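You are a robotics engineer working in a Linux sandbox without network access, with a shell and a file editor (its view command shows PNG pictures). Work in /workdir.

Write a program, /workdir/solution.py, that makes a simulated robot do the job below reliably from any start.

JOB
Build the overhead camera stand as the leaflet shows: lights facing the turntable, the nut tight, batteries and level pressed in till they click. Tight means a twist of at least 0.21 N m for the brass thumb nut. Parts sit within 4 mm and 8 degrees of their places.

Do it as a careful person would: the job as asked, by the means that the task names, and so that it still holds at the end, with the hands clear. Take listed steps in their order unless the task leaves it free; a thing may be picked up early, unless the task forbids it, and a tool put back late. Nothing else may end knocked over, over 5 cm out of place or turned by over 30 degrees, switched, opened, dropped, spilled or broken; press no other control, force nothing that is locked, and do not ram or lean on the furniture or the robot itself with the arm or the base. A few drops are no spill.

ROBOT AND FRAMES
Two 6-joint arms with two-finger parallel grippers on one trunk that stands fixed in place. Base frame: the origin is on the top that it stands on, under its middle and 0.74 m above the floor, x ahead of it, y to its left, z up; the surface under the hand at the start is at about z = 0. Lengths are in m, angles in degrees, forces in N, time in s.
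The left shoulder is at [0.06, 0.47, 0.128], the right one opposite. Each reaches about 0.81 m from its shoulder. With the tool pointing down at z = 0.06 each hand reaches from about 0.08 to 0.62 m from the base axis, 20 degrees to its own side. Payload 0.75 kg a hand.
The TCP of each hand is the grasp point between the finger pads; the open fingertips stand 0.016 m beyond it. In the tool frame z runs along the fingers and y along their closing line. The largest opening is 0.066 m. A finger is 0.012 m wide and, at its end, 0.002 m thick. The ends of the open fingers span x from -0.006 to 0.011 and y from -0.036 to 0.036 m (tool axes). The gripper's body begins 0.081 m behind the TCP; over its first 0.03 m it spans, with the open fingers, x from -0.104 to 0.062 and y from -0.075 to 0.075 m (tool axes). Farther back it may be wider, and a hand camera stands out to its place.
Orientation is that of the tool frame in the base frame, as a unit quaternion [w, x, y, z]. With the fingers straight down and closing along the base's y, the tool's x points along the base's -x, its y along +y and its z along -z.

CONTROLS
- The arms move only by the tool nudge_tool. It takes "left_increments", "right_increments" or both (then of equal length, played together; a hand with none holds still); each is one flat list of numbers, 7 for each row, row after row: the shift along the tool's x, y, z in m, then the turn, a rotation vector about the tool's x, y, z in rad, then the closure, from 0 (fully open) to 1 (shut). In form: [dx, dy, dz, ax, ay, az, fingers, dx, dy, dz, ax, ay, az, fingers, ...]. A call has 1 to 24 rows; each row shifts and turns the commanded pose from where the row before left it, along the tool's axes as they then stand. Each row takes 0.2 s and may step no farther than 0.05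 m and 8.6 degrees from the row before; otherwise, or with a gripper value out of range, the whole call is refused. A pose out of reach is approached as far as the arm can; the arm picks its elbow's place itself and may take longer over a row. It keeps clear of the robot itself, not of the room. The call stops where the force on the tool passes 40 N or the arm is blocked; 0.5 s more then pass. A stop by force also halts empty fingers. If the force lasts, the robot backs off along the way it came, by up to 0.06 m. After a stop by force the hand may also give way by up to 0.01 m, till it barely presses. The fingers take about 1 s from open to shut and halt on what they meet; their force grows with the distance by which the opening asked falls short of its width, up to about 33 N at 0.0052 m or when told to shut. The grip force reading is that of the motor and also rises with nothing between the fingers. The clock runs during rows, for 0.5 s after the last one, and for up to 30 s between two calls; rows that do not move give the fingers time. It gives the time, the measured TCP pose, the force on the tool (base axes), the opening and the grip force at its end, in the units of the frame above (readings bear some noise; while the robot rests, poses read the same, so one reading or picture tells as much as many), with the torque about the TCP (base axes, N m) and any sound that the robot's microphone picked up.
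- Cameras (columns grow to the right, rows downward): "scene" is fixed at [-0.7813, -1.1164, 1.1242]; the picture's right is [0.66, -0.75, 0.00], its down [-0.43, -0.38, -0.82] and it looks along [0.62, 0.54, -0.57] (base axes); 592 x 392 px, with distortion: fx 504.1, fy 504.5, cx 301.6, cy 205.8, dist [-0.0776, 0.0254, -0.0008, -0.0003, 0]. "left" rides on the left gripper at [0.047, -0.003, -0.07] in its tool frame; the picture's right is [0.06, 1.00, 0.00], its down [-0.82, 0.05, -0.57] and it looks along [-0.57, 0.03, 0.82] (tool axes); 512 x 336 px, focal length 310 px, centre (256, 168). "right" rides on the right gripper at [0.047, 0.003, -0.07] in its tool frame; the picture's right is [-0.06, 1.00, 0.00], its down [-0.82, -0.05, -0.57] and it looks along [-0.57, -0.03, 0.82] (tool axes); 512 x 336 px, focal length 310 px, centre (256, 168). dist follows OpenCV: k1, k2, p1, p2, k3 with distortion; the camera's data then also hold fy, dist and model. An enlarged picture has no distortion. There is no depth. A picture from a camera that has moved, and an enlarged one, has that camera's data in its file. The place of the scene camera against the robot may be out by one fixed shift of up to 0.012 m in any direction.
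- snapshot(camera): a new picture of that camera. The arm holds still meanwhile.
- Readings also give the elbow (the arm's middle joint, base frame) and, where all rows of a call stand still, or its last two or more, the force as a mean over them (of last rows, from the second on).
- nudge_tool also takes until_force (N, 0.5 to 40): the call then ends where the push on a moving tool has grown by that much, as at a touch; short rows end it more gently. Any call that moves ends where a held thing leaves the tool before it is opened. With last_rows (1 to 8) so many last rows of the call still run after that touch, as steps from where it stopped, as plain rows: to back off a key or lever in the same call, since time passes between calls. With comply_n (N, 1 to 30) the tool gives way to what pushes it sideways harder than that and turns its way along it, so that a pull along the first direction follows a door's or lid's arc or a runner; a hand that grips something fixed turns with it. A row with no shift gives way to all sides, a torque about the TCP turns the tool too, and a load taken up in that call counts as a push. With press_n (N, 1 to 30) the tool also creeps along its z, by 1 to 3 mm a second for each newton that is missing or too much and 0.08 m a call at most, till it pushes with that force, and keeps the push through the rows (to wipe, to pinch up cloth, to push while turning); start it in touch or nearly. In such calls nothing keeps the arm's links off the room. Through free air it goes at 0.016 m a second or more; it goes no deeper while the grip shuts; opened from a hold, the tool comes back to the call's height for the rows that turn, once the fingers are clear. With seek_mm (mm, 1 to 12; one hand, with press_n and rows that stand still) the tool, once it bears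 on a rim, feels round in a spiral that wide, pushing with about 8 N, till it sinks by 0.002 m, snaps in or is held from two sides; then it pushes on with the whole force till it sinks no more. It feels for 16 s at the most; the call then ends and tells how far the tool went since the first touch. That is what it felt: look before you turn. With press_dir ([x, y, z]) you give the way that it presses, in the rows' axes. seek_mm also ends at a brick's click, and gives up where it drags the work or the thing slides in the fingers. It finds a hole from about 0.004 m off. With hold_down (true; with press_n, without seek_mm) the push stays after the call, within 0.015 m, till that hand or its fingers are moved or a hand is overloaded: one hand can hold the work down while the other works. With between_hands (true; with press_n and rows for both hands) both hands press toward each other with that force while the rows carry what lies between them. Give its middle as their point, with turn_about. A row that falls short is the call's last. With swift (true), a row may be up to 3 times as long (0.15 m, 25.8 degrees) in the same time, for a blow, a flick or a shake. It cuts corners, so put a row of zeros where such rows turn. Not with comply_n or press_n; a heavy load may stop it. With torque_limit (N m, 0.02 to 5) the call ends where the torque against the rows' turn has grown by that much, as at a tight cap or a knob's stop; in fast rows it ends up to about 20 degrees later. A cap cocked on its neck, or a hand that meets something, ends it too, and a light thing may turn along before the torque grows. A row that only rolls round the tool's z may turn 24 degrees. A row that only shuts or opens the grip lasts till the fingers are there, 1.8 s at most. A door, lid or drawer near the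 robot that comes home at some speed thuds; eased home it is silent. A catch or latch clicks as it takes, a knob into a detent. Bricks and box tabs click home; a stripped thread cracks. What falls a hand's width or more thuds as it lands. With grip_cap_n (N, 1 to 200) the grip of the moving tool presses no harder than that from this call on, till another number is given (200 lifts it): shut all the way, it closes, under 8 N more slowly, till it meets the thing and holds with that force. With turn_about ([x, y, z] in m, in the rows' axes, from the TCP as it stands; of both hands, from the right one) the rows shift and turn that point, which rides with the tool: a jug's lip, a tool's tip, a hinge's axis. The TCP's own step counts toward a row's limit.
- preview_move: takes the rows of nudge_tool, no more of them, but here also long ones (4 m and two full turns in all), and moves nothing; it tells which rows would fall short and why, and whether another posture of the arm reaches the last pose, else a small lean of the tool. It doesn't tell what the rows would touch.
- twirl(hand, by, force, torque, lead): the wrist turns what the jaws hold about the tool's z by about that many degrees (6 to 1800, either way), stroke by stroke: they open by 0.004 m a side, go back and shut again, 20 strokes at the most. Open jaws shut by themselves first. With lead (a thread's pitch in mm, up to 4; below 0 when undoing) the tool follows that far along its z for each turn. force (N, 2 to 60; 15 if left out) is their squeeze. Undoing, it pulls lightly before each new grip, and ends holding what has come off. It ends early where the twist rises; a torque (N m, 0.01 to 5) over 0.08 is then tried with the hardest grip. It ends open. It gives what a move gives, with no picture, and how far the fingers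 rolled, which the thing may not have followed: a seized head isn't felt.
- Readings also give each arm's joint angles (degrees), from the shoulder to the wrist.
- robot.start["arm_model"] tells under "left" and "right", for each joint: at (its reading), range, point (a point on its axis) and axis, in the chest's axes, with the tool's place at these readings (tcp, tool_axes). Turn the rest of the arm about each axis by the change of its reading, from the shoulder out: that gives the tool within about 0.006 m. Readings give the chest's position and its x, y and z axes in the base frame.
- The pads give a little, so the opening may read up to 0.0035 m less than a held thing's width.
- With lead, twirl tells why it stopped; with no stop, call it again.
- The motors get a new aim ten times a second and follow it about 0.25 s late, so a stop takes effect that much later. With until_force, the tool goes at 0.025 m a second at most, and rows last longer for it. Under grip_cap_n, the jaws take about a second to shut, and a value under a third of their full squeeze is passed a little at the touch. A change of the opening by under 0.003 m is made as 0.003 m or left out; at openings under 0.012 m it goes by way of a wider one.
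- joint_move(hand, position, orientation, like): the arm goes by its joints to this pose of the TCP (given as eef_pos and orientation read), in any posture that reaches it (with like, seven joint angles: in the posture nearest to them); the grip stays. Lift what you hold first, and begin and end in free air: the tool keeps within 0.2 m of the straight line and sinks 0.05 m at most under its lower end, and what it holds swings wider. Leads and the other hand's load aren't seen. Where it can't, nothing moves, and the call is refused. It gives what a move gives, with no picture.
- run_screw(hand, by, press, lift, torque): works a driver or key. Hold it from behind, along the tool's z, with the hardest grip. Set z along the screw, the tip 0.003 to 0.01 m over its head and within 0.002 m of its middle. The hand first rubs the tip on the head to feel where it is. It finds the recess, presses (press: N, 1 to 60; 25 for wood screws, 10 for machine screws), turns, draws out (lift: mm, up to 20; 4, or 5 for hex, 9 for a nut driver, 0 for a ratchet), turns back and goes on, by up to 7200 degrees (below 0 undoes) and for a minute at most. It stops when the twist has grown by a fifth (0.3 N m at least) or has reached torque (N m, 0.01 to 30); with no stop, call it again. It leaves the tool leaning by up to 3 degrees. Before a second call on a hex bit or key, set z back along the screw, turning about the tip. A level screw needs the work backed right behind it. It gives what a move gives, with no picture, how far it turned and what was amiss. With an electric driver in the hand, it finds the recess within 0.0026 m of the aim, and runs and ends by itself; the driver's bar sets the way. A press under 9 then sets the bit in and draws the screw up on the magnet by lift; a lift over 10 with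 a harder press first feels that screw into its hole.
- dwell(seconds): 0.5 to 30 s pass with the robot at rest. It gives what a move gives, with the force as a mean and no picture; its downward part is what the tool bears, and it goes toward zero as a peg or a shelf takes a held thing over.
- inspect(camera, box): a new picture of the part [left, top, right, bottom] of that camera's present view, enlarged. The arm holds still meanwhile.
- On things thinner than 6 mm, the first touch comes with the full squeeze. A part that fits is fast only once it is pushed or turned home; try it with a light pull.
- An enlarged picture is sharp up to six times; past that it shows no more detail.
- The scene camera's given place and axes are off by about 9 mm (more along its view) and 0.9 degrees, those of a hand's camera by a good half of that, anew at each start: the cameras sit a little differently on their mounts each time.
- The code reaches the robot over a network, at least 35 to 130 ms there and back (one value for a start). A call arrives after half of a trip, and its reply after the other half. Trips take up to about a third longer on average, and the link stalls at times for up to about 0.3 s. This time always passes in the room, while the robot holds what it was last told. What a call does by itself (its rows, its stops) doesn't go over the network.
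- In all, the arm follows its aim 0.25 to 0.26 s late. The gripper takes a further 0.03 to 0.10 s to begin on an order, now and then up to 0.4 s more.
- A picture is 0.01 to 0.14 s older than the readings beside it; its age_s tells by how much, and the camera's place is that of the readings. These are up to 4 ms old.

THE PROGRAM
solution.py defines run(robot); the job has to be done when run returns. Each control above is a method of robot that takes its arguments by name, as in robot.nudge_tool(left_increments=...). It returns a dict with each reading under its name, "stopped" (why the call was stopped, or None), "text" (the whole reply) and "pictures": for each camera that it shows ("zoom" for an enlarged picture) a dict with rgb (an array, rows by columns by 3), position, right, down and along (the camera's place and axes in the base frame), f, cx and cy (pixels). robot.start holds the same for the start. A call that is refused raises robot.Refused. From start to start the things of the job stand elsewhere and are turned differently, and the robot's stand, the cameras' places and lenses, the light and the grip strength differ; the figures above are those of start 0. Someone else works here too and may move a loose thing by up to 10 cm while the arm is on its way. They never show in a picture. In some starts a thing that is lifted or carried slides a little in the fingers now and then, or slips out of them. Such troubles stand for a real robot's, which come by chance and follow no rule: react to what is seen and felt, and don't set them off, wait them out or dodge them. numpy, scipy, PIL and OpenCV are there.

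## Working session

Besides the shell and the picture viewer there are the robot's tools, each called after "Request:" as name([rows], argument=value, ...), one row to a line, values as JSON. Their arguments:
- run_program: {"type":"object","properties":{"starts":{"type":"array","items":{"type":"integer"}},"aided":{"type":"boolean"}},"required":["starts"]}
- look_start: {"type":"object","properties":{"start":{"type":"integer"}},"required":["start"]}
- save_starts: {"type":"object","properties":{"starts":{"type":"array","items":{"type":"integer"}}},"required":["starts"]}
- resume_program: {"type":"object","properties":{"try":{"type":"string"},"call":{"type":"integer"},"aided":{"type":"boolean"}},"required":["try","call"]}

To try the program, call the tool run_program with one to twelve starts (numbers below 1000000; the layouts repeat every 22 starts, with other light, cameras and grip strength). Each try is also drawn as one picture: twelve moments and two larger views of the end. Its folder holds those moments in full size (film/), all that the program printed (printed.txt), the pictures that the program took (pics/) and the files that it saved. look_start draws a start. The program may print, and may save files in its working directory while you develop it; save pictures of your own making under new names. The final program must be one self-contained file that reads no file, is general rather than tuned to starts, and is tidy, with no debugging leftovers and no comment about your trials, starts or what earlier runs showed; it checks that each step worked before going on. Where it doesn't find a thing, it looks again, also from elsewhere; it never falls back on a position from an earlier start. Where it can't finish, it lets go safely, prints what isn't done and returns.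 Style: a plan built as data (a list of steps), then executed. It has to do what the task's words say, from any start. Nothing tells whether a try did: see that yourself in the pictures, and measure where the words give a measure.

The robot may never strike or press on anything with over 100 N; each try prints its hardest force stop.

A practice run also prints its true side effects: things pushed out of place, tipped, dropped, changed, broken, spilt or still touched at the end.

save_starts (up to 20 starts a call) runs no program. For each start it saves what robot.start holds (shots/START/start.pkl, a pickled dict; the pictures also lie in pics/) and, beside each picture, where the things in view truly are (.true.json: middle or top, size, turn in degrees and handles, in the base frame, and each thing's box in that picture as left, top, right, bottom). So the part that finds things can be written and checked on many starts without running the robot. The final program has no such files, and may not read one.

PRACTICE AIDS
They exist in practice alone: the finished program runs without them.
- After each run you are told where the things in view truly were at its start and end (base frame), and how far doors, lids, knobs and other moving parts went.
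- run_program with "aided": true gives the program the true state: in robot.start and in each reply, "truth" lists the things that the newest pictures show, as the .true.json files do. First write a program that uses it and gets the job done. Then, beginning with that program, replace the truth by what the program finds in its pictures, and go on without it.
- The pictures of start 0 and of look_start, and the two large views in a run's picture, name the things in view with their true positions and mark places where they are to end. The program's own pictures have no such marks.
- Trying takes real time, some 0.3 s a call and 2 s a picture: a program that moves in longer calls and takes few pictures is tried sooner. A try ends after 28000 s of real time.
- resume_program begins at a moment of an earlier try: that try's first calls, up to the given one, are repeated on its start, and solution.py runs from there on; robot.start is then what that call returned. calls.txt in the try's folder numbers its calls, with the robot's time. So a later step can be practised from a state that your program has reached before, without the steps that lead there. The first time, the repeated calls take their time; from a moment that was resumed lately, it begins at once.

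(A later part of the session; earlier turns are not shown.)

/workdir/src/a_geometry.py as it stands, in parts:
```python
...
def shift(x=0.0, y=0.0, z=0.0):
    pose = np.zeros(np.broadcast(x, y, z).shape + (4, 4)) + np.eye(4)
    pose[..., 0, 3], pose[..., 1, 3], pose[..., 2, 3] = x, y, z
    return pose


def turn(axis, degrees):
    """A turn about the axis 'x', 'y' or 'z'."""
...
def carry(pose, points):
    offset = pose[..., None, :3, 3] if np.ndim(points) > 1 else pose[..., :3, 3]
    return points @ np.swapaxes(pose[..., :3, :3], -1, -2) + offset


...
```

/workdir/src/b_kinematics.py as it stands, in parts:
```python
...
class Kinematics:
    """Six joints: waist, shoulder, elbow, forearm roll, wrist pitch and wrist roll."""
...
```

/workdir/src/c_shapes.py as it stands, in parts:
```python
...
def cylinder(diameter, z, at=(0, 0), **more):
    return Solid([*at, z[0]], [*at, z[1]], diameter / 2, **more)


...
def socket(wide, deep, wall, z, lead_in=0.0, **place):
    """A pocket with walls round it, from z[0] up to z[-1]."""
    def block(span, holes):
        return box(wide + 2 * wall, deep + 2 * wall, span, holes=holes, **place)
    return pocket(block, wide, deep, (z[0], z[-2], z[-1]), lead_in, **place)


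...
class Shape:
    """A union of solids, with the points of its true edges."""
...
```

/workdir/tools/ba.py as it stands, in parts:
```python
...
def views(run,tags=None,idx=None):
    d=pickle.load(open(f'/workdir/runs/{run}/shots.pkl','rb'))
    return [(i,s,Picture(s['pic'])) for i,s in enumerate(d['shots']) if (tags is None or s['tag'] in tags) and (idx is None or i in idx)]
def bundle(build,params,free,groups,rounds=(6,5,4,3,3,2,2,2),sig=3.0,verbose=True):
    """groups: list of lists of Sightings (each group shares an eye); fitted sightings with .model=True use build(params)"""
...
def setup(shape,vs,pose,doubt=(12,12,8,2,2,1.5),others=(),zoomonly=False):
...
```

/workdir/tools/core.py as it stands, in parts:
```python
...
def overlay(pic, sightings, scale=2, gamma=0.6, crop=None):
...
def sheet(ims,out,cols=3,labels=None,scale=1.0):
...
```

```bash
cd /workdir; for f in /tmp/t9.py /tmp/t10.py /tmp/t12.py /tmp/t13.py; do echo "=== $f"; cat $f; done; ls /tmp/*.py /tmp/*.pkl pics
```

```text
=== /tmp/t9.py
import sys; sys.path.insert(0,'/workdir/tools')
from ba import *
import inspect
def P0(f): return {k:v.default for k,v in inspect.signature(f).parameters.items()}
def light(W=56,y0=-12,y1=12,H=50,pw=31,pd=15,pt=2.5,py=-22,ph=36,pf=5,s0=13.5,ry=19,rx=24.7,rw=2.5,rh=42,lx=19,lt=2.5,bh=6,c=1.5):
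    return Shape(box(W,y1-y0,(0,H),at=(0,(y0+y1)/2),fillet=0.6),*socket(pw,pd,pt,(0,pf,ph),c,at=(0,py)),
      *[box(rw,ry-s0,(0,rh),at=(k*(rx+rw/2),(ry+s0)/2)) for k in(-1,1)],*[box(rx+rw-lx,lt,(0,rh),at=(k*(rx+rw+lx)/2,ry+lt/2)) for k in(-1,1)],box(2*(rx+rw),ry+lt-y1,(0,bh),at=(0,(y1+ry+lt)/2)))
P=P0(light)
for it in range(3):
    g=setup(light(**P),views('005_start4',['light1']),shift(403,601)@turn('z',-22+180)@shift(y=4.5))+setup(light(**P),views('005_start4',['light2']),shift(417,505)@turn('z',166+180)@shift(y=4.5))
    P=bundle(light,P,[k for k in P if k not in ('W','y0','c')],g,rounds=(8,6,4,3,2,2))
ims=[overlay(s.picture,x,1) for x in g for s in x if getattr(s,'model',False) and s.picture.f>320]
sheet(ims,'m2.png',3,scale=1.25)
=== /tmp/t10.py
import sys; sys.path.insert(0,'/workdir/tools')
from dev1 import *
import time
d=pickle.load(open('runs/008_start16/shots.pkl','rb')); st=d['start']
K={h:Kinematics(st,h) for h in('left','right')}
q=np.random.default_rng(0).uniform([-50,-40,30,-90,20,-170],[100,60,150,90,120,170],(5000,6))
t=time.time(); T=K['left'].forward(q); q2=K['left'].solve(T); print(time.time()-t,np.percentile(np.abs(q2-q).max(1),[50,90,99]))
def wedge(a,b):
    (z0,x0,x1,y0,y1),(z1,X0,X1,Y0,Y1)=a,b
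    return Solid([[x0,y0,z0],[x1,y0,z0],[x1,y1,z0],[x0,y1,z0]],[[X0,Y0,z1],[X1,Y0,z1],[X1,Y1,z1],[X0,Y1,z1]])
def finger(s):
    L=[(-81,-20,20,6,24),(-56,-20,20,6,24),(-46,-26,26,6.4,24),(-30,-17.8,17.9,4.4,21.2),(15.6,-1.24,8.5,-.1,1.9)]
    L=[(z,a,b,s*c,s*e) for z,a,b,c,e in L]
    return Shape(*[wedge(a,b) for a,b in zip(L,L[1:])])
hand=Shape(box(44,150,(-105,-78)),box(56,56,(-165,-105)),box(80,48,(-140,-82),at=(-64,0)),box(40,20,(-105,-78),at=(42,0)),box(60,80,(-225,-165)),spacing=3)
fore=Shape(box(40,40,(0,170)),box(60,80,(170,325)),box(70,90,(-40,40)),spacing=3)
upper=Shape(box(30,30,(60,300)),box(50,80,(-40,70)),box(100,90,(270,330),at=(35,0)),spacing=3)
foot=Shape(cylinder(120,(0,75)),cylinder(230,(0,20)),box(100,100,(0,70),at=(-120,0)),spacing=3)
ims=[]
for s in d['shots']:
    if s['tag']!='hand': continue
    p=Picture(s['pic']); T=pose_from_reading(s['reading'],'right'); fr=K['right'].chain(K['right'].solve(T))
    eye=Frame(p.told,(10,10,10,3,3,3))
    S=[Sighting(p,finger(k),Frame(T@shift(y=k*33)),eye) for k in(1,-1)]+[Sighting(p,hand,Frame(T),eye)]
    search(eye,S); refine(S)
    S+=[Sighting(p,fore,Frame(fr[2]),eye),Sighting(p,upper,Frame(fr[1]),eye),Sighting(p,foot,Frame(shift(60,-470)),eye)]
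    ims.append(overlay(p,S,2))
sheet(ims,'m2.png',2,scale=.85)
=== /tmp/t12.py
import sys; sys.path.insert(0,'/workdir/tools')
from ba import *
import inspect
def P0(f): return {k:v.default for k,v in inspect.signature(f).parameters.items()}
def truth(k,name):
    out={}
    for f in glob.glob(f'/workdir/shots/{k}/pics/*.true.json'):
        for t in json.load(open(f))['things']:
            if t['name']==name: out[tuple(t['centre'])]=t
    return list(out.values())
def at(t,z=0): return shift(t['centre'][0]*1000,t['centre'][1]*1000,z)@turn('z',t['yaw'])
def rect_mark(w,d,z):
    e=[x for x in box(w,d,(z-1,z)).edges(1.0)[1::3]]
    e=join_edges(e); return e._replace(face_a=e.face_b)
ims=[]
def fit(build,run,tags,pose,fixed,its=2,doubt=(12,12,8,2,2,1.5)):
    P=P0(build)
    for it in range(its):
        g=setup(build(**P),views(run,tags),pose,doubt)
        P=bundle(build,P,[k for k in P if k not in fixed],g,rounds=(8,6,4,3,2,2),verbose=it==its-1)
    ims.extend([overlay(s.picture,x,1) for x in g for s in x if getattr(s,'model',False) and s.picture.f>320][:3])
    return P
def camera(W=56,D=38,H=50,z0=20,ld=30,f=1.5,sw=50,sd=31,rd=14): return Shape(box(W,D,(z0,H),fillet=f),cylinder(ld,(0,z0)),marks=[ring_mark(rd,H),rect_mark(sw,sd,H)])
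def nut(R=14,H=16,b=8.5,a=0): return Shape(prism(R*np.c_[np.cos((np.arange(12)*30+a)*DEG),np.sin((np.arange(12)*30+a)*DEG)],(0,H),holes=[cylinder(b,(-1,20))]),spacing=.7)
def level(D=18,H=16,f=1,r1=8,r2=4): return Shape(cylinder(D,(0,H),fillet=f),marks=[ring_mark(r1,H),ring_mark(r2,H)],spacing=.7)
def battery(W=30,L=56,H=14,f=1): return Shape(box(W,L,(0,H),fillet=f))
def dish(D=110,H=28,d=102,fl=8,f=.3): return Shape(cylinder(D,(0,H),holes=[cylinder(d,(fl,40))],fillet=f),spacing=1.5)
def column(W=20,h1=160,w2=14,h2=171,d=8,H=187,f=.8): return Shape(box(W,W,(0,h1),fillet=f),box(w2,w2,(h1,h2),fillet=f),cylinder(d,(h2,H),fillet=f))
def block(W=160,D=60,H=30,c=23,p=15,px=55,f=.7): return Shape(box(W,D,(0,H),holes=[box(c,c,(6,40))]+[box(p,p,(6,40),at=(k*px,0)) for k in(-1,1)]),box(20,20,(6,166),fillet=.8),*[box(12,12,(6,86),at=(k*px,0),fillet=f) for k in(-1,1)])
def rack(W=72,L=170,H=22,s=44,cw=63,dw=51,t=6.5,f=.4): return Shape(box(W,L,(0,H),holes=[box(w,t,(6,40),at=(0,(i-1.5)*s)) for i,w in enumerate((dw,dw,cw,cw))]),*[box(w,4,(6,6+h),at=(0,(i-1.5)*s),fillet=f) for i,(w,h) in enumerate(((48,64),(48,64),(60,85),(60,85)))])
fit(camera,'006_start11',['camera'],at(truth(11,'small camera')[0]),('W','H'))
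fit(nut,'006_start11',['nut'],at(truth(11,'brass thumb nut')[0]),('R','a'))
fit(level,'006_start11',['level'],at(truth(11,'bubble level')[0]),('D',))
fit(dish,'005_start4',['turntable'],at(truth(4,'turntable')[0]),('D',))
c=truth(11,'camera column')[0]
fit(column,'006_start11',['coltop'],at(c,6),('W','H'))
fit(block,'006_start11',['block'],at(c)@turn('z',90),('W',))
w=truth(4,'white bounce card')[0]; print(w,truth(4,'black bounce card'))
fit(rack,'005_start4',['rack'],at(w)@shift(y=-22),('s',))
print(truth(11,'light battery'),views('006_start11',['battery'])[0][1]['reading']['left_eef_pos'])
sheet(ims,'m2.png',4,scale=.95)
=== /tmp/t13.py
import sys; sys.path.insert(0,'/workdir/tools')
from ba import *
cal=pickle.load(open('/tmp/cal8.pkl','rb'))
d=pickle.load(open('runs/008_start16/shots.pkl','rb'))
p=Picture(d['shots'][9]['pic']); E=cal[16]['eyes'][9]
def ray(px): return E[:3,:3]@p.rays(np.array(px,float))
a,b=[E[:3,3]-ray(x)*E[2,3]/ray(x)[2] for x in((175.6,164),(375,139))]; print(a,b,np.linalg.norm(a-b))
u=unit(b-a); r=ray((145,326)); t=((a-E[:3,3])@u)/(r@u); c=E[:3,3]+t*r; print(c,np.linalg.norm(c-a))
pose=shift(*(a+b)/2)@turn('z',np.degrees(np.arctan2(-u[1],-u[0])))
def leaf(W=405,y1=140,z1=260,t=3,z0=1): return Shape(taper((-W/2,W/2,0,t,z0),(-W/2,W/2,y1,y1+t,z1)),spacing=4)
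q=carry(inverse(pose),c); print(q)
body=Frame(pose,(10,10,.1,.01,.01,2)); G=[]
for i in (2,3,4,6,7,8,9,10,11,12,16,17,18,19,20,21,22,23,24,25):
    p=Picture(d['shots'][i]['pic']); eye=Frame(cal[16]['eyes'][i],(1.5,1.5,1,.2,.2,.2))
    s=Sighting(p,leaf(),body,eye); s.model=True; G.append([s,Sighting(p,MASK,Frame(np.eye(4)),Frame(np.eye(4)),False)])
P=dict(W=np.linalg.norm(a-b),y1=q[1],z1=q[2],t=3,z0=1)
P=bundle(leaf,P,['W','y1','z1'],G,rounds=(8,6,5,4,3,3,2,2),sig=20)
print(body.pose[:3,3],heading(body.pose))
G.sort(key=lambda g:-g[0].trace.weight.sum())
sheet([overlay(g[0].picture,g,1) for g in G[:6]],'m1.png',3)
ims=[]
for k in(0,3,16):
    d=pickle.load(open(f'runs/008_start{k}/shots.pkl','rb'))
    X,Y=np.meshgrid(np.arange(850,-250,-3.),np.arange(950,-950,-3.),indexing='ij'); W=np.stack([X,Y,0*X],-1); acc=np.zeros(X.shape+(3,)); n=np.zeros(X.shape)
    for s,E in zip(d['shots'],cal[k]['eyes']):
        if s['tag']!='survey': continue
        p=Picture(s['pic']); c=carry(inverse(E),W.reshape(-1,3)); px=p.project(c); ok=(p.shows(px)&(c[:,2]>0)&~MASK.blocks(c,-c)).reshape(X.shape)
        im=cv2.remap(p.rgb,px.reshape(X.shape+(2,)).astype(np.float32),None,cv2.INTER_LINEAR); acc+=im*ok[...,None]; n+=ok
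    im=(acc/np.maximum(n,1)[...,None]).astype(np.uint8)
    for x in range(-200,850,100): im[int((850-x)/3),::3]=(255,0,0) if x==0 else (0,160,0)
    for y in range(-900,950,100): im[::3,int((950-y)/3)]=(255,0,0) if y==0 else (0,160,0)
    ims.append(im)
sheet(ims,'m2.png',2,scale=1.3)
/tmp/cal11.pkl
/tmp/cal8.pkl
/tmp/montage.py
/tmp/t1.py
/tmp/t10.py
/tmp/t11.py
/tmp/t12.py
/tmp/t13.py
/tmp/t2.py
/tmp/t3.py
/tmp/t4.py
/tmp/t5.py
/tmp/t6.py
/tmp/t7.py
/tmp/t8.py
/tmp/t9.py

pics:
m1.png
m2.png
```

View /workdir/start0/pics/000_scene.png

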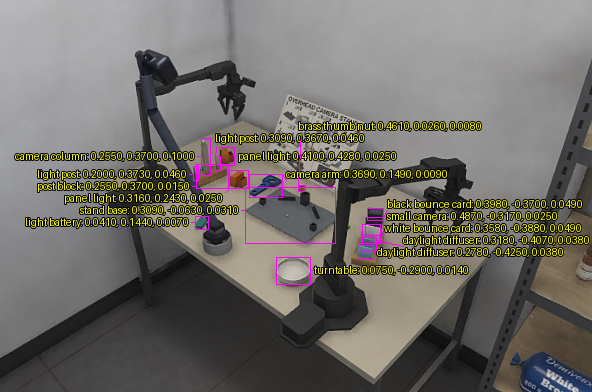

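```bash
cd /workdir; export OMP_NUM_THREADS=1; cat > /tmp/lay.py <<'E'
import sys; sys.path.insert(0,'/workdir/tools')
from core import *
print(json.load(open('shots/0/pics/000_scene.true.json')).keys())
print(json.load(open('shots/0/pics/000_scene.true.json'))['things'][:2])
from PIL import ImageDraw
ims=[]
col={'stand base':(120,120,120),'turntable':(255,255,255),'panel light':(255,120,0),'light battery':(0,200,160),'camera arm':(60,90,255),'brass thumb nut':(255,220,0),'small camera':(200,0,200),'bubble level':(120,255,0),'post block':(160,120,60),'camera column':(200,200,200),'light post':(200,200,200),'white bounce card':(255,255,255),'black bounce card':(90,90,90),'daylight diffuser':(120,180,255)}
names=set()
for k in range(20):
    T={}
    for f in glob.glob(f'shots/{k}/pics/*.true.json'):
        for t in json.load(open(f))['things']: T[(t['name'],tuple(t['centre']))]=t
    st=pickle.load(open(f'shots/{k}/start.pkl','rb'))
    im=Image.new('RGB',(400,225)); d=ImageDraw.Draw(im)
    P=lambda x,y:(200-y/4,190-x/4)
    for h in('left','right'):
        s=Kinematics(st,h).shoulder; u,v=P(*s[:2]); d.ellipse([u-15,v-15,u+15,v+15],outline=(255,0,0)); d.ellipse([u-135,v-135,u+135,v+135],outline=(90,0,0))
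    for t in T.values():
        names.add(t['name']); w,l=np.array(t['size'][:2])*500
        c=carry(shift(t['centre'][0]*1000,t['centre'][1]*1000)@turn('z',t['yaw']),np.array([[w,l,0],[-w,l,0],[-w,-l,0],[w,-l,0]]))
        d.polygon([P(*p[:2]) for p in c],outline=col.get(t['name'],(255,0,0)))
        if t['name']=='stand base':
            q=carry(shift(t['centre'][0]*1000,t['centre'][1]*1000)@turn('z',t['yaw']),np.array([0,77.5,0])); u,v=P(*q[:2]); d.ellipse([u-3,v-3,u+3,v+3],outline=(200,200,200))
    d.text((2,2),f'{k} n={len(T)}'); ims.append(np.array(im))
sheet(ims,'m1.png',4); print(names)
E
python3 /tmp/lay.py
```

```text
dict_keys(['time_s', 'things'])
[{'name': 'stand base', 'centre': [0.309, -0.063, 0.031], 'size': [0.3, 0.205, 0.061], 'yaw': -88.0, 'tilt': 0, 'foot_top_z': [0.0, 0.061], 'box': [245, 187, 335, 243]}, {'name': 'turntable', 'centre': [0.075, -0.29, 0.014], 'size': [0.11, 0.11, 0.028], 'yaw': 117.0, 'tilt': 0, 'foot_top_z': [0.0, 0.028], 'box': [276, 257, 310, 284]}]
{'camera column', 'daylight diffuser', 'turntable', 'brass thumb nut', 'white bounce card', 'small camera', 'light post', 'stand base', 'post block', 'light battery', 'bubble level', 'camera arm', 'panel light', 'black bounce card'}
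```

View /workdir/pics/m1.png

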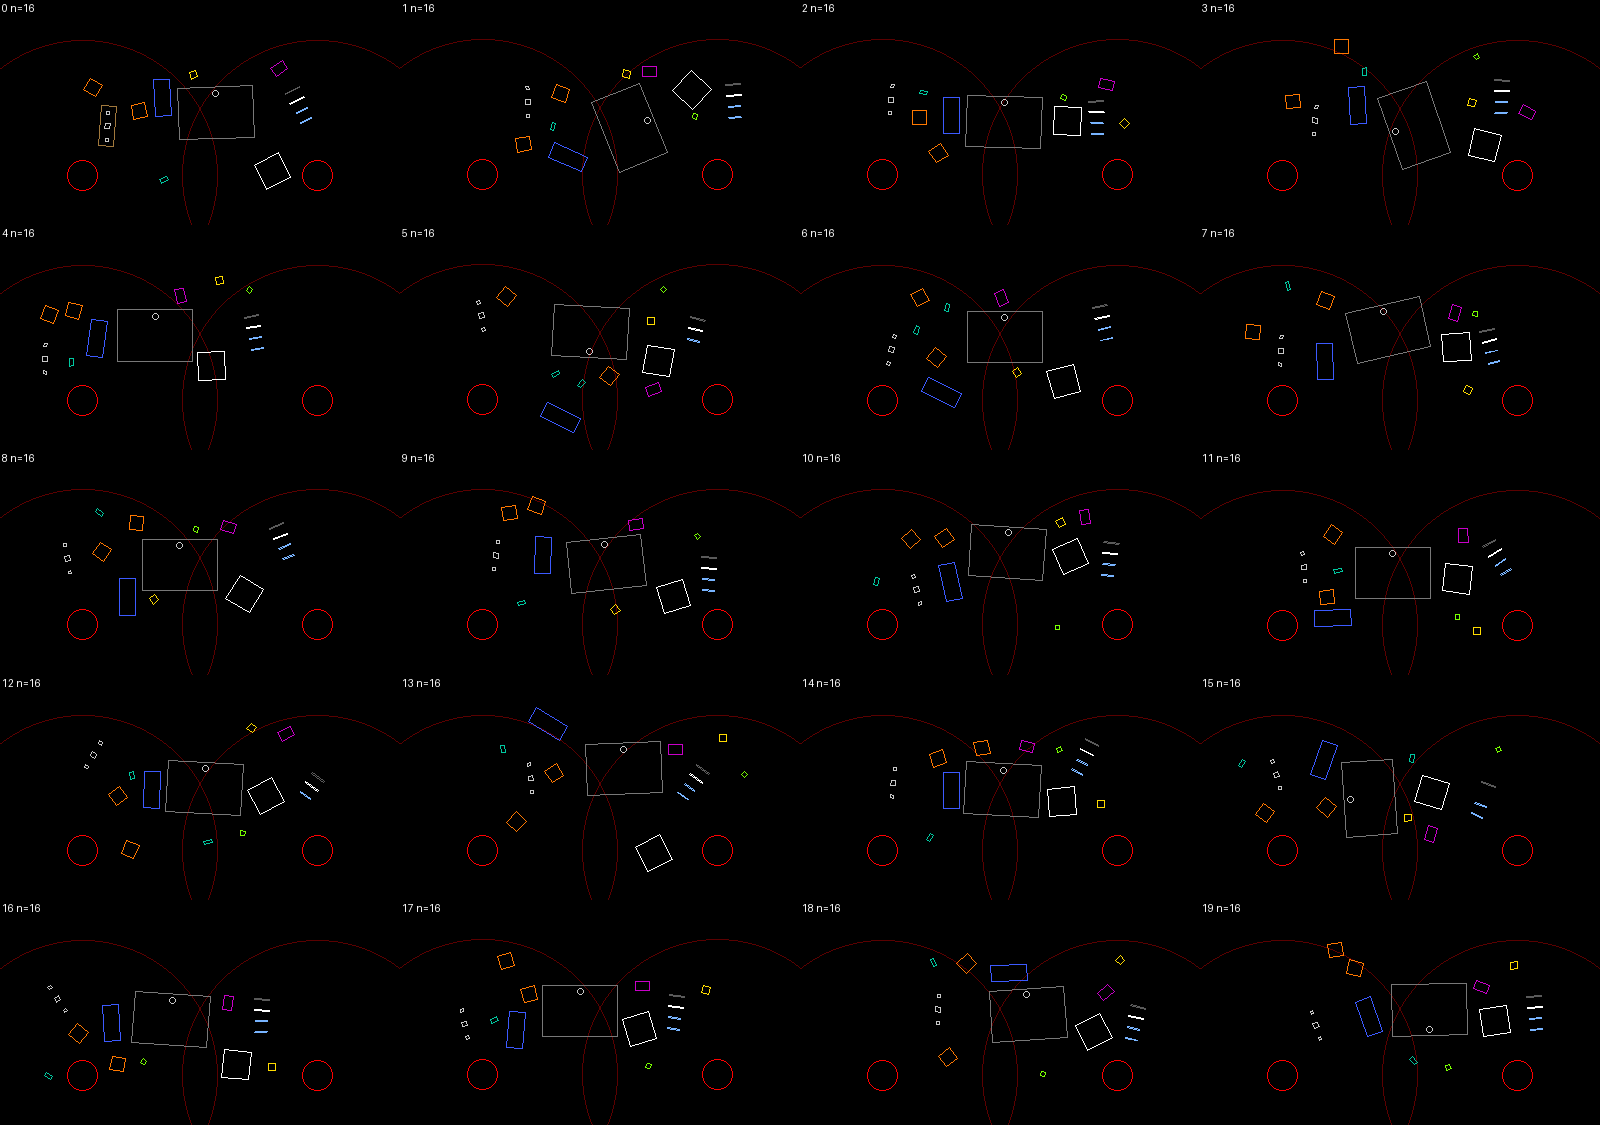

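```bash
cd /workdir; export OMP_NUM_THREADS=1; cat > /tmp/v1.py <<'E'
import sys; sys.path.insert(0,'/workdir/tools')
from ba import *
for run in('003_start11','004_start4','005_start4','006_start11','007_start11'):
    try: V=views(run)
    except Exception as e: print(run,e, os.listdir(f'runs/{run}/pics')[:40]); continue
    print(run,[(i,s['tag'],round(p.f),tuple(p.size)) for i,s,p in V if p.f>320])
g=lambda p:(255*(p.rgb/255.)**.7).astype(np.uint8)
ims=[g(p) for i,s,p in views('006_start11',['battery']) if p.f>320][:3]+[g(p) for i,s,p in views('005_start4',['light1']) if p.f>320][:3]+[g(p) for i,s,p in views('005_start4',['arm']) if p.f>320][:3]
sheet(ims,'m1.png',3)
E
python3 /tmp/v1.py
```

```text
003_start11 [Errno 2] No such file or directory: '/workdir/runs/003_start11/shots.pkl' ['007_zoom.json', '004_zoom.png', '008_zoom.png', '000_scene.png', '003_zoom.json', '005_zoom.png', '000_left.json', '000_left.png', '002_zoom.json', '000_scene.json', '007_zoom.png', '010_zoom.json', '008_zoom.json', '009_zoom.png', '000_right.png', '001_zoom.png', '001_zoom.json', '006_zoom.json', '006_zoom.png', '004_zoom.json', '010_zoom.png', '003_zoom.png', '009_zoom.json', '002_zoom.png', '005_zoom.json', '000_right.json']
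004_start4 [Errno 2] No such file or directory: '/workdir/runs/004_start4/shots.pkl' ['000_scene.png', '000_left.json', '000_left.png', '000_scene.json', '000_right.png', '000_right.json']
005_start4 [(1, 'base', 509, (np.int64(512), np.int64(336))), (3, 'arm', 617, (np.int64(512), np.int64(336))), (5, 'light1', 745, (np.int64(512), np.int64(336))), (7, 'light2', 745, (np.int64(512), np.int64(336))), (9, 'rack', 526, (np.int64(512), np.int64(336))), (11, 'turntable', 603, (np.int64(512), np.int64(336))), (13, 'base', 506, (np.int64(512), np.int64(336))), (15, 'arm', 617, (np.int64(512), np.int64(336))), (17, 'light1', 750, (np.int64(512), np.int64(336))), (19, 'light2', 745, (np.int64(512), np.int64(336))), (21, 'rack', 526, (np.int64(512), np.int64(336))), (23, 'turntable', 599, (np.int64(512), np.int64(336))), (25, 'base', 504, (np.int64(512), np.int64(336))), (27, 'arm', 617, (np.int64(512), np.int64(336))), (29, 'light1', 750, (np.int64(512), np.int64(336))), (31, 'light2', 750, (np.int64(512), np.int64(336))), (33, 'rack', 533, (np.int64(512), np.int64(336))), (35, 'turntable', 603, (np.int64(512), np.int64(336)))]
006_start11 [(1, 'camera', 673, (np.int64(512), np.int64(336))), (3, 'nut', 965, (np.int64(512), np.int64(336))), (5, 'level', 965, (np.int64(512), np.int64(336))), (7, 'camera', 673, (np.int64(512), np.int64(336))), (9, 'nut', 965, (np.int64(512), np.int64(336))), (11, 'level', 965, (np.int64(512), np.int64(336))), (13, 'camera', 673, (np.int64(512), np.int64(336))), (15, 'nut', 956, (np.int64(512), np.int64(336))), (17, 'level', 956, (np.int64(512), np.int64(336))), (19, 'battery', 841, (np.int64(512), np.int64(336))), (21, 'coltop', 821, (np.int64(512), np.int64(336))), (23, 'block', 466, (np.int64(512), np.int64(336))), (25, 'battery', 841, (np.int64(512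), np.int64(336))), (27, 'coltop', 821, (np.int64(512), np.int64(336))), (29, 'block', 466, (np.int64(512), np.int64(336))), (31, 'coltop', 862, (np.int64(512), np.int64(336))), (33, 'block', 512, (np.int64(512), np.int64(336)))]
007_start11 [(28, 'close', 1354, (np.int64(512), np.int64(336))), (29, 'close', 1121, (np.int64(512), np.int64(336))), (30, 'close', 1109, (np.int64(512), np.int64(336))), (31, 'close', 1862, (np.int64(512), np.int64(336))), (33, 'close', 1160, (np.int64(512), np.int64(336))), (34, 'close', 1109, (np.int64(512), np.int64(336))), (35, 'close', 1313, (np.int64(512), np.int64(336))), (36, 'close', 1862, (np.int64(512), np.int64(336))), (38, 'close', 1448, (np.int64(512), np.int64(336))), (39, 'close', 1032, (np.int64(512), np.int64(336))), (40, 'close', 1109, (np.int64(512), np.int64(336))), (41, 'close', 1862, (np.int64(512), np.int64(336))), (91, 'close', 1406, (np.int64(512), np.int64(336))), (92, 'close', 1127, (np.int64(512), np.int64(336))), (93, 'close', 1059, (np.int64(512), np.int64(336))), (94, 'close', 1862, (np.int64(512), np.int64(336))), (96, 'close', 1261, (np.int64(512), np.int64(336))), (97, 'close', 1158, (np.int64(512), np.int64(336))), (98, 'close', 1335, (np.int64(512), np.int64(336))), (99, 'close', 1862, (np.int64(512), np.int64(336))), (101, 'close', 1511, (np.int64(512), np.int64(336))), (102, 'close', 1064, (np.int64(512), np.int64(336))), (103, 'close', 1121, (np.int64(512), np.int64(336))), (104, 'close', 1862, (np.int64(512), np.int64(336)))]
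```

View /workdir/pics/m1.png

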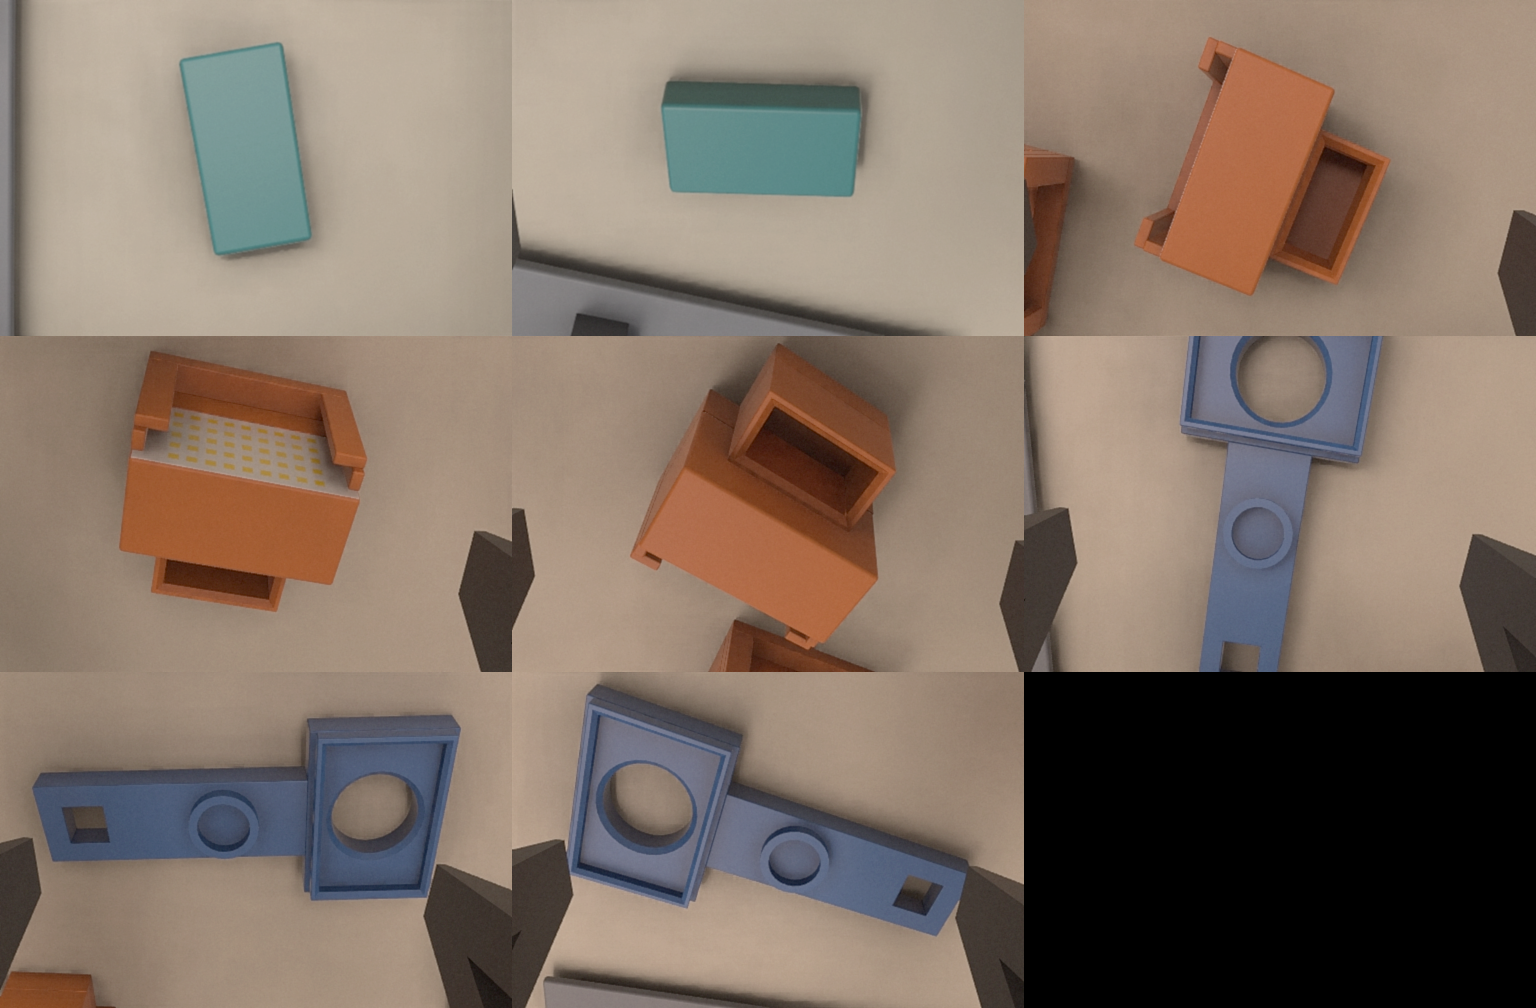

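```bash
cd /workdir; export OMP_NUM_THREADS=1
cat > /tmp/v2.py <<'E'
import sys; sys.path.insert(0,'/workdir/tools')
from ba import *
import inspect
def P0(f): return {k:v.default for k,v in inspect.signature(f).parameters.items()}
def arm(B=30,y0=-16,t=12,h=15,ry=50,rD=25,rd=19,rh=17,TW=64,TD=50,ty=105,ld=31.3,lm=34.3,pw=57.3,pd=39.5,wall=2.9,ph=18,c=1.5):
    return Shape(box(B,ty-TD/2-y0,(0,t),at=(0,(ty-TD/2+y0)/2),holes=[box(h,h,(-1,30))]),cylinder(rD,(t,rh),at=(0,ry),holes=[cylinder(rd,(0,30),at=(0,ry))]),
      box(TW,TD,(0,t-c),at=(0,ty),holes=[cylinder(ld,(-1,30),at=(0,ty))]),box(TW,TD,(t-c,t),at=(0,ty),holes=[cylinder(lm,(-1,30),at=(0,ty))]),*socket(pw,pd,wall,(t,ph),c,at=(0,ty)))
T={}
for f in glob.glob('/workdir/shots/4/pics/*.true.json'):
    for t in json.load(open(f))['things']:
        if t['name']=='camera arm': T=t
print(T)
pose=shift(T['centre'][0]*1000,T['centre'][1]*1000)@turn('z',T['yaw']+180)@shift(y=-57)
P=P0(arm)
for it in range(2):
    g=setup(arm(**P),views('005_start4',['arm']),pose)
    P=bundle(arm,P,[k for k in P if k not in('ty','c')],g,rounds=(6,4,3,2,2,2))
ims=[overlay(s.picture,x,2) for x in g for s in x if getattr(s,'model',False) and s.picture.f>320]
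sheet(ims[1:],'m1.png',2,scale=.9)
for k in range(20):
    st=pickle.load(open(f'shots/{k}/start.pkl','rb'))
    t=[t for t in json.load(open(f'shots/{k}/pics/000_scene.true.json'))['things'] if t['name']=='stand base'][0]
    B=shift(t['centre'][0]*1000,t['centre'][1]*1000)@turn('z',t['yaw'])
    q=carry(B,np.array([0,77.5,0])); print(k,[round(np.linalg.norm((q-Kinematics(st,h).shoulder)[:2])) for h in('left','right')],end='; ')
E
python3 /tmp/v2.py
```

```text
{'name': 'camera arm', 'centre': [0.306, 0.412, 0.009], 'size': [0.064, 0.146, 0.018], 'yaw': -99.0, 'tilt': 0, 'foot_top_z': [0.0, 0.019], 'box': [169, 0, 199, 50]}
B=29.86±0.08 y0=-15.67±0.11 t=11.95±0.12 h=14.74±0.08 ry=50.00±0.06 rD=24.95±0.07 rd=18.94±0.07 rh=17.00±0.16 TW=63.86±0.13 TD=49.83±0.09 ld=31.59±0.07 lm=35.22±0.08 pw=57.62±0.11 pd=39.52±0.07 wall=2.82±0.04 ph=18.06±0.14
support [0.93 0.96 0.92 0.91 0.95 0.94]
B=29.86±0.08 y0=-15.67±0.11 t=11.95±0.12 h=14.74±0.08 ry=50.00±0.06 rD=24.95±0.07 rd=18.93±0.07 rh=17.00±0.16 TW=63.85±0.13 TD=49.82±0.09 ld=31.59±0.07 lm=35.22±0.08 pw=57.62±0.11 pd=39.52±0.07 wall=2.82±0.04 ph=18.06±0.14
support [0.93 0.96 0.92 0.91 0.95 0.94]
0 [623, 524]; 1 [695, 355]; 2 [567, 537]; 3 [485, 516]; 4 [443, 732]; 5 [471, 548]; 6 [590, 558]; 7 [539, 641]; 8 [502, 637]; 9 [583, 555]; 10 [625, 570]; 11 [524, 575]; 12 [590, 554]; 13 [692, 553]; 14 [580, 557]; 15 [338, 699]; 16 [467, 653]; 17 [514, 644]; 18 [661, 484]; 19 [616, 397]; 
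```

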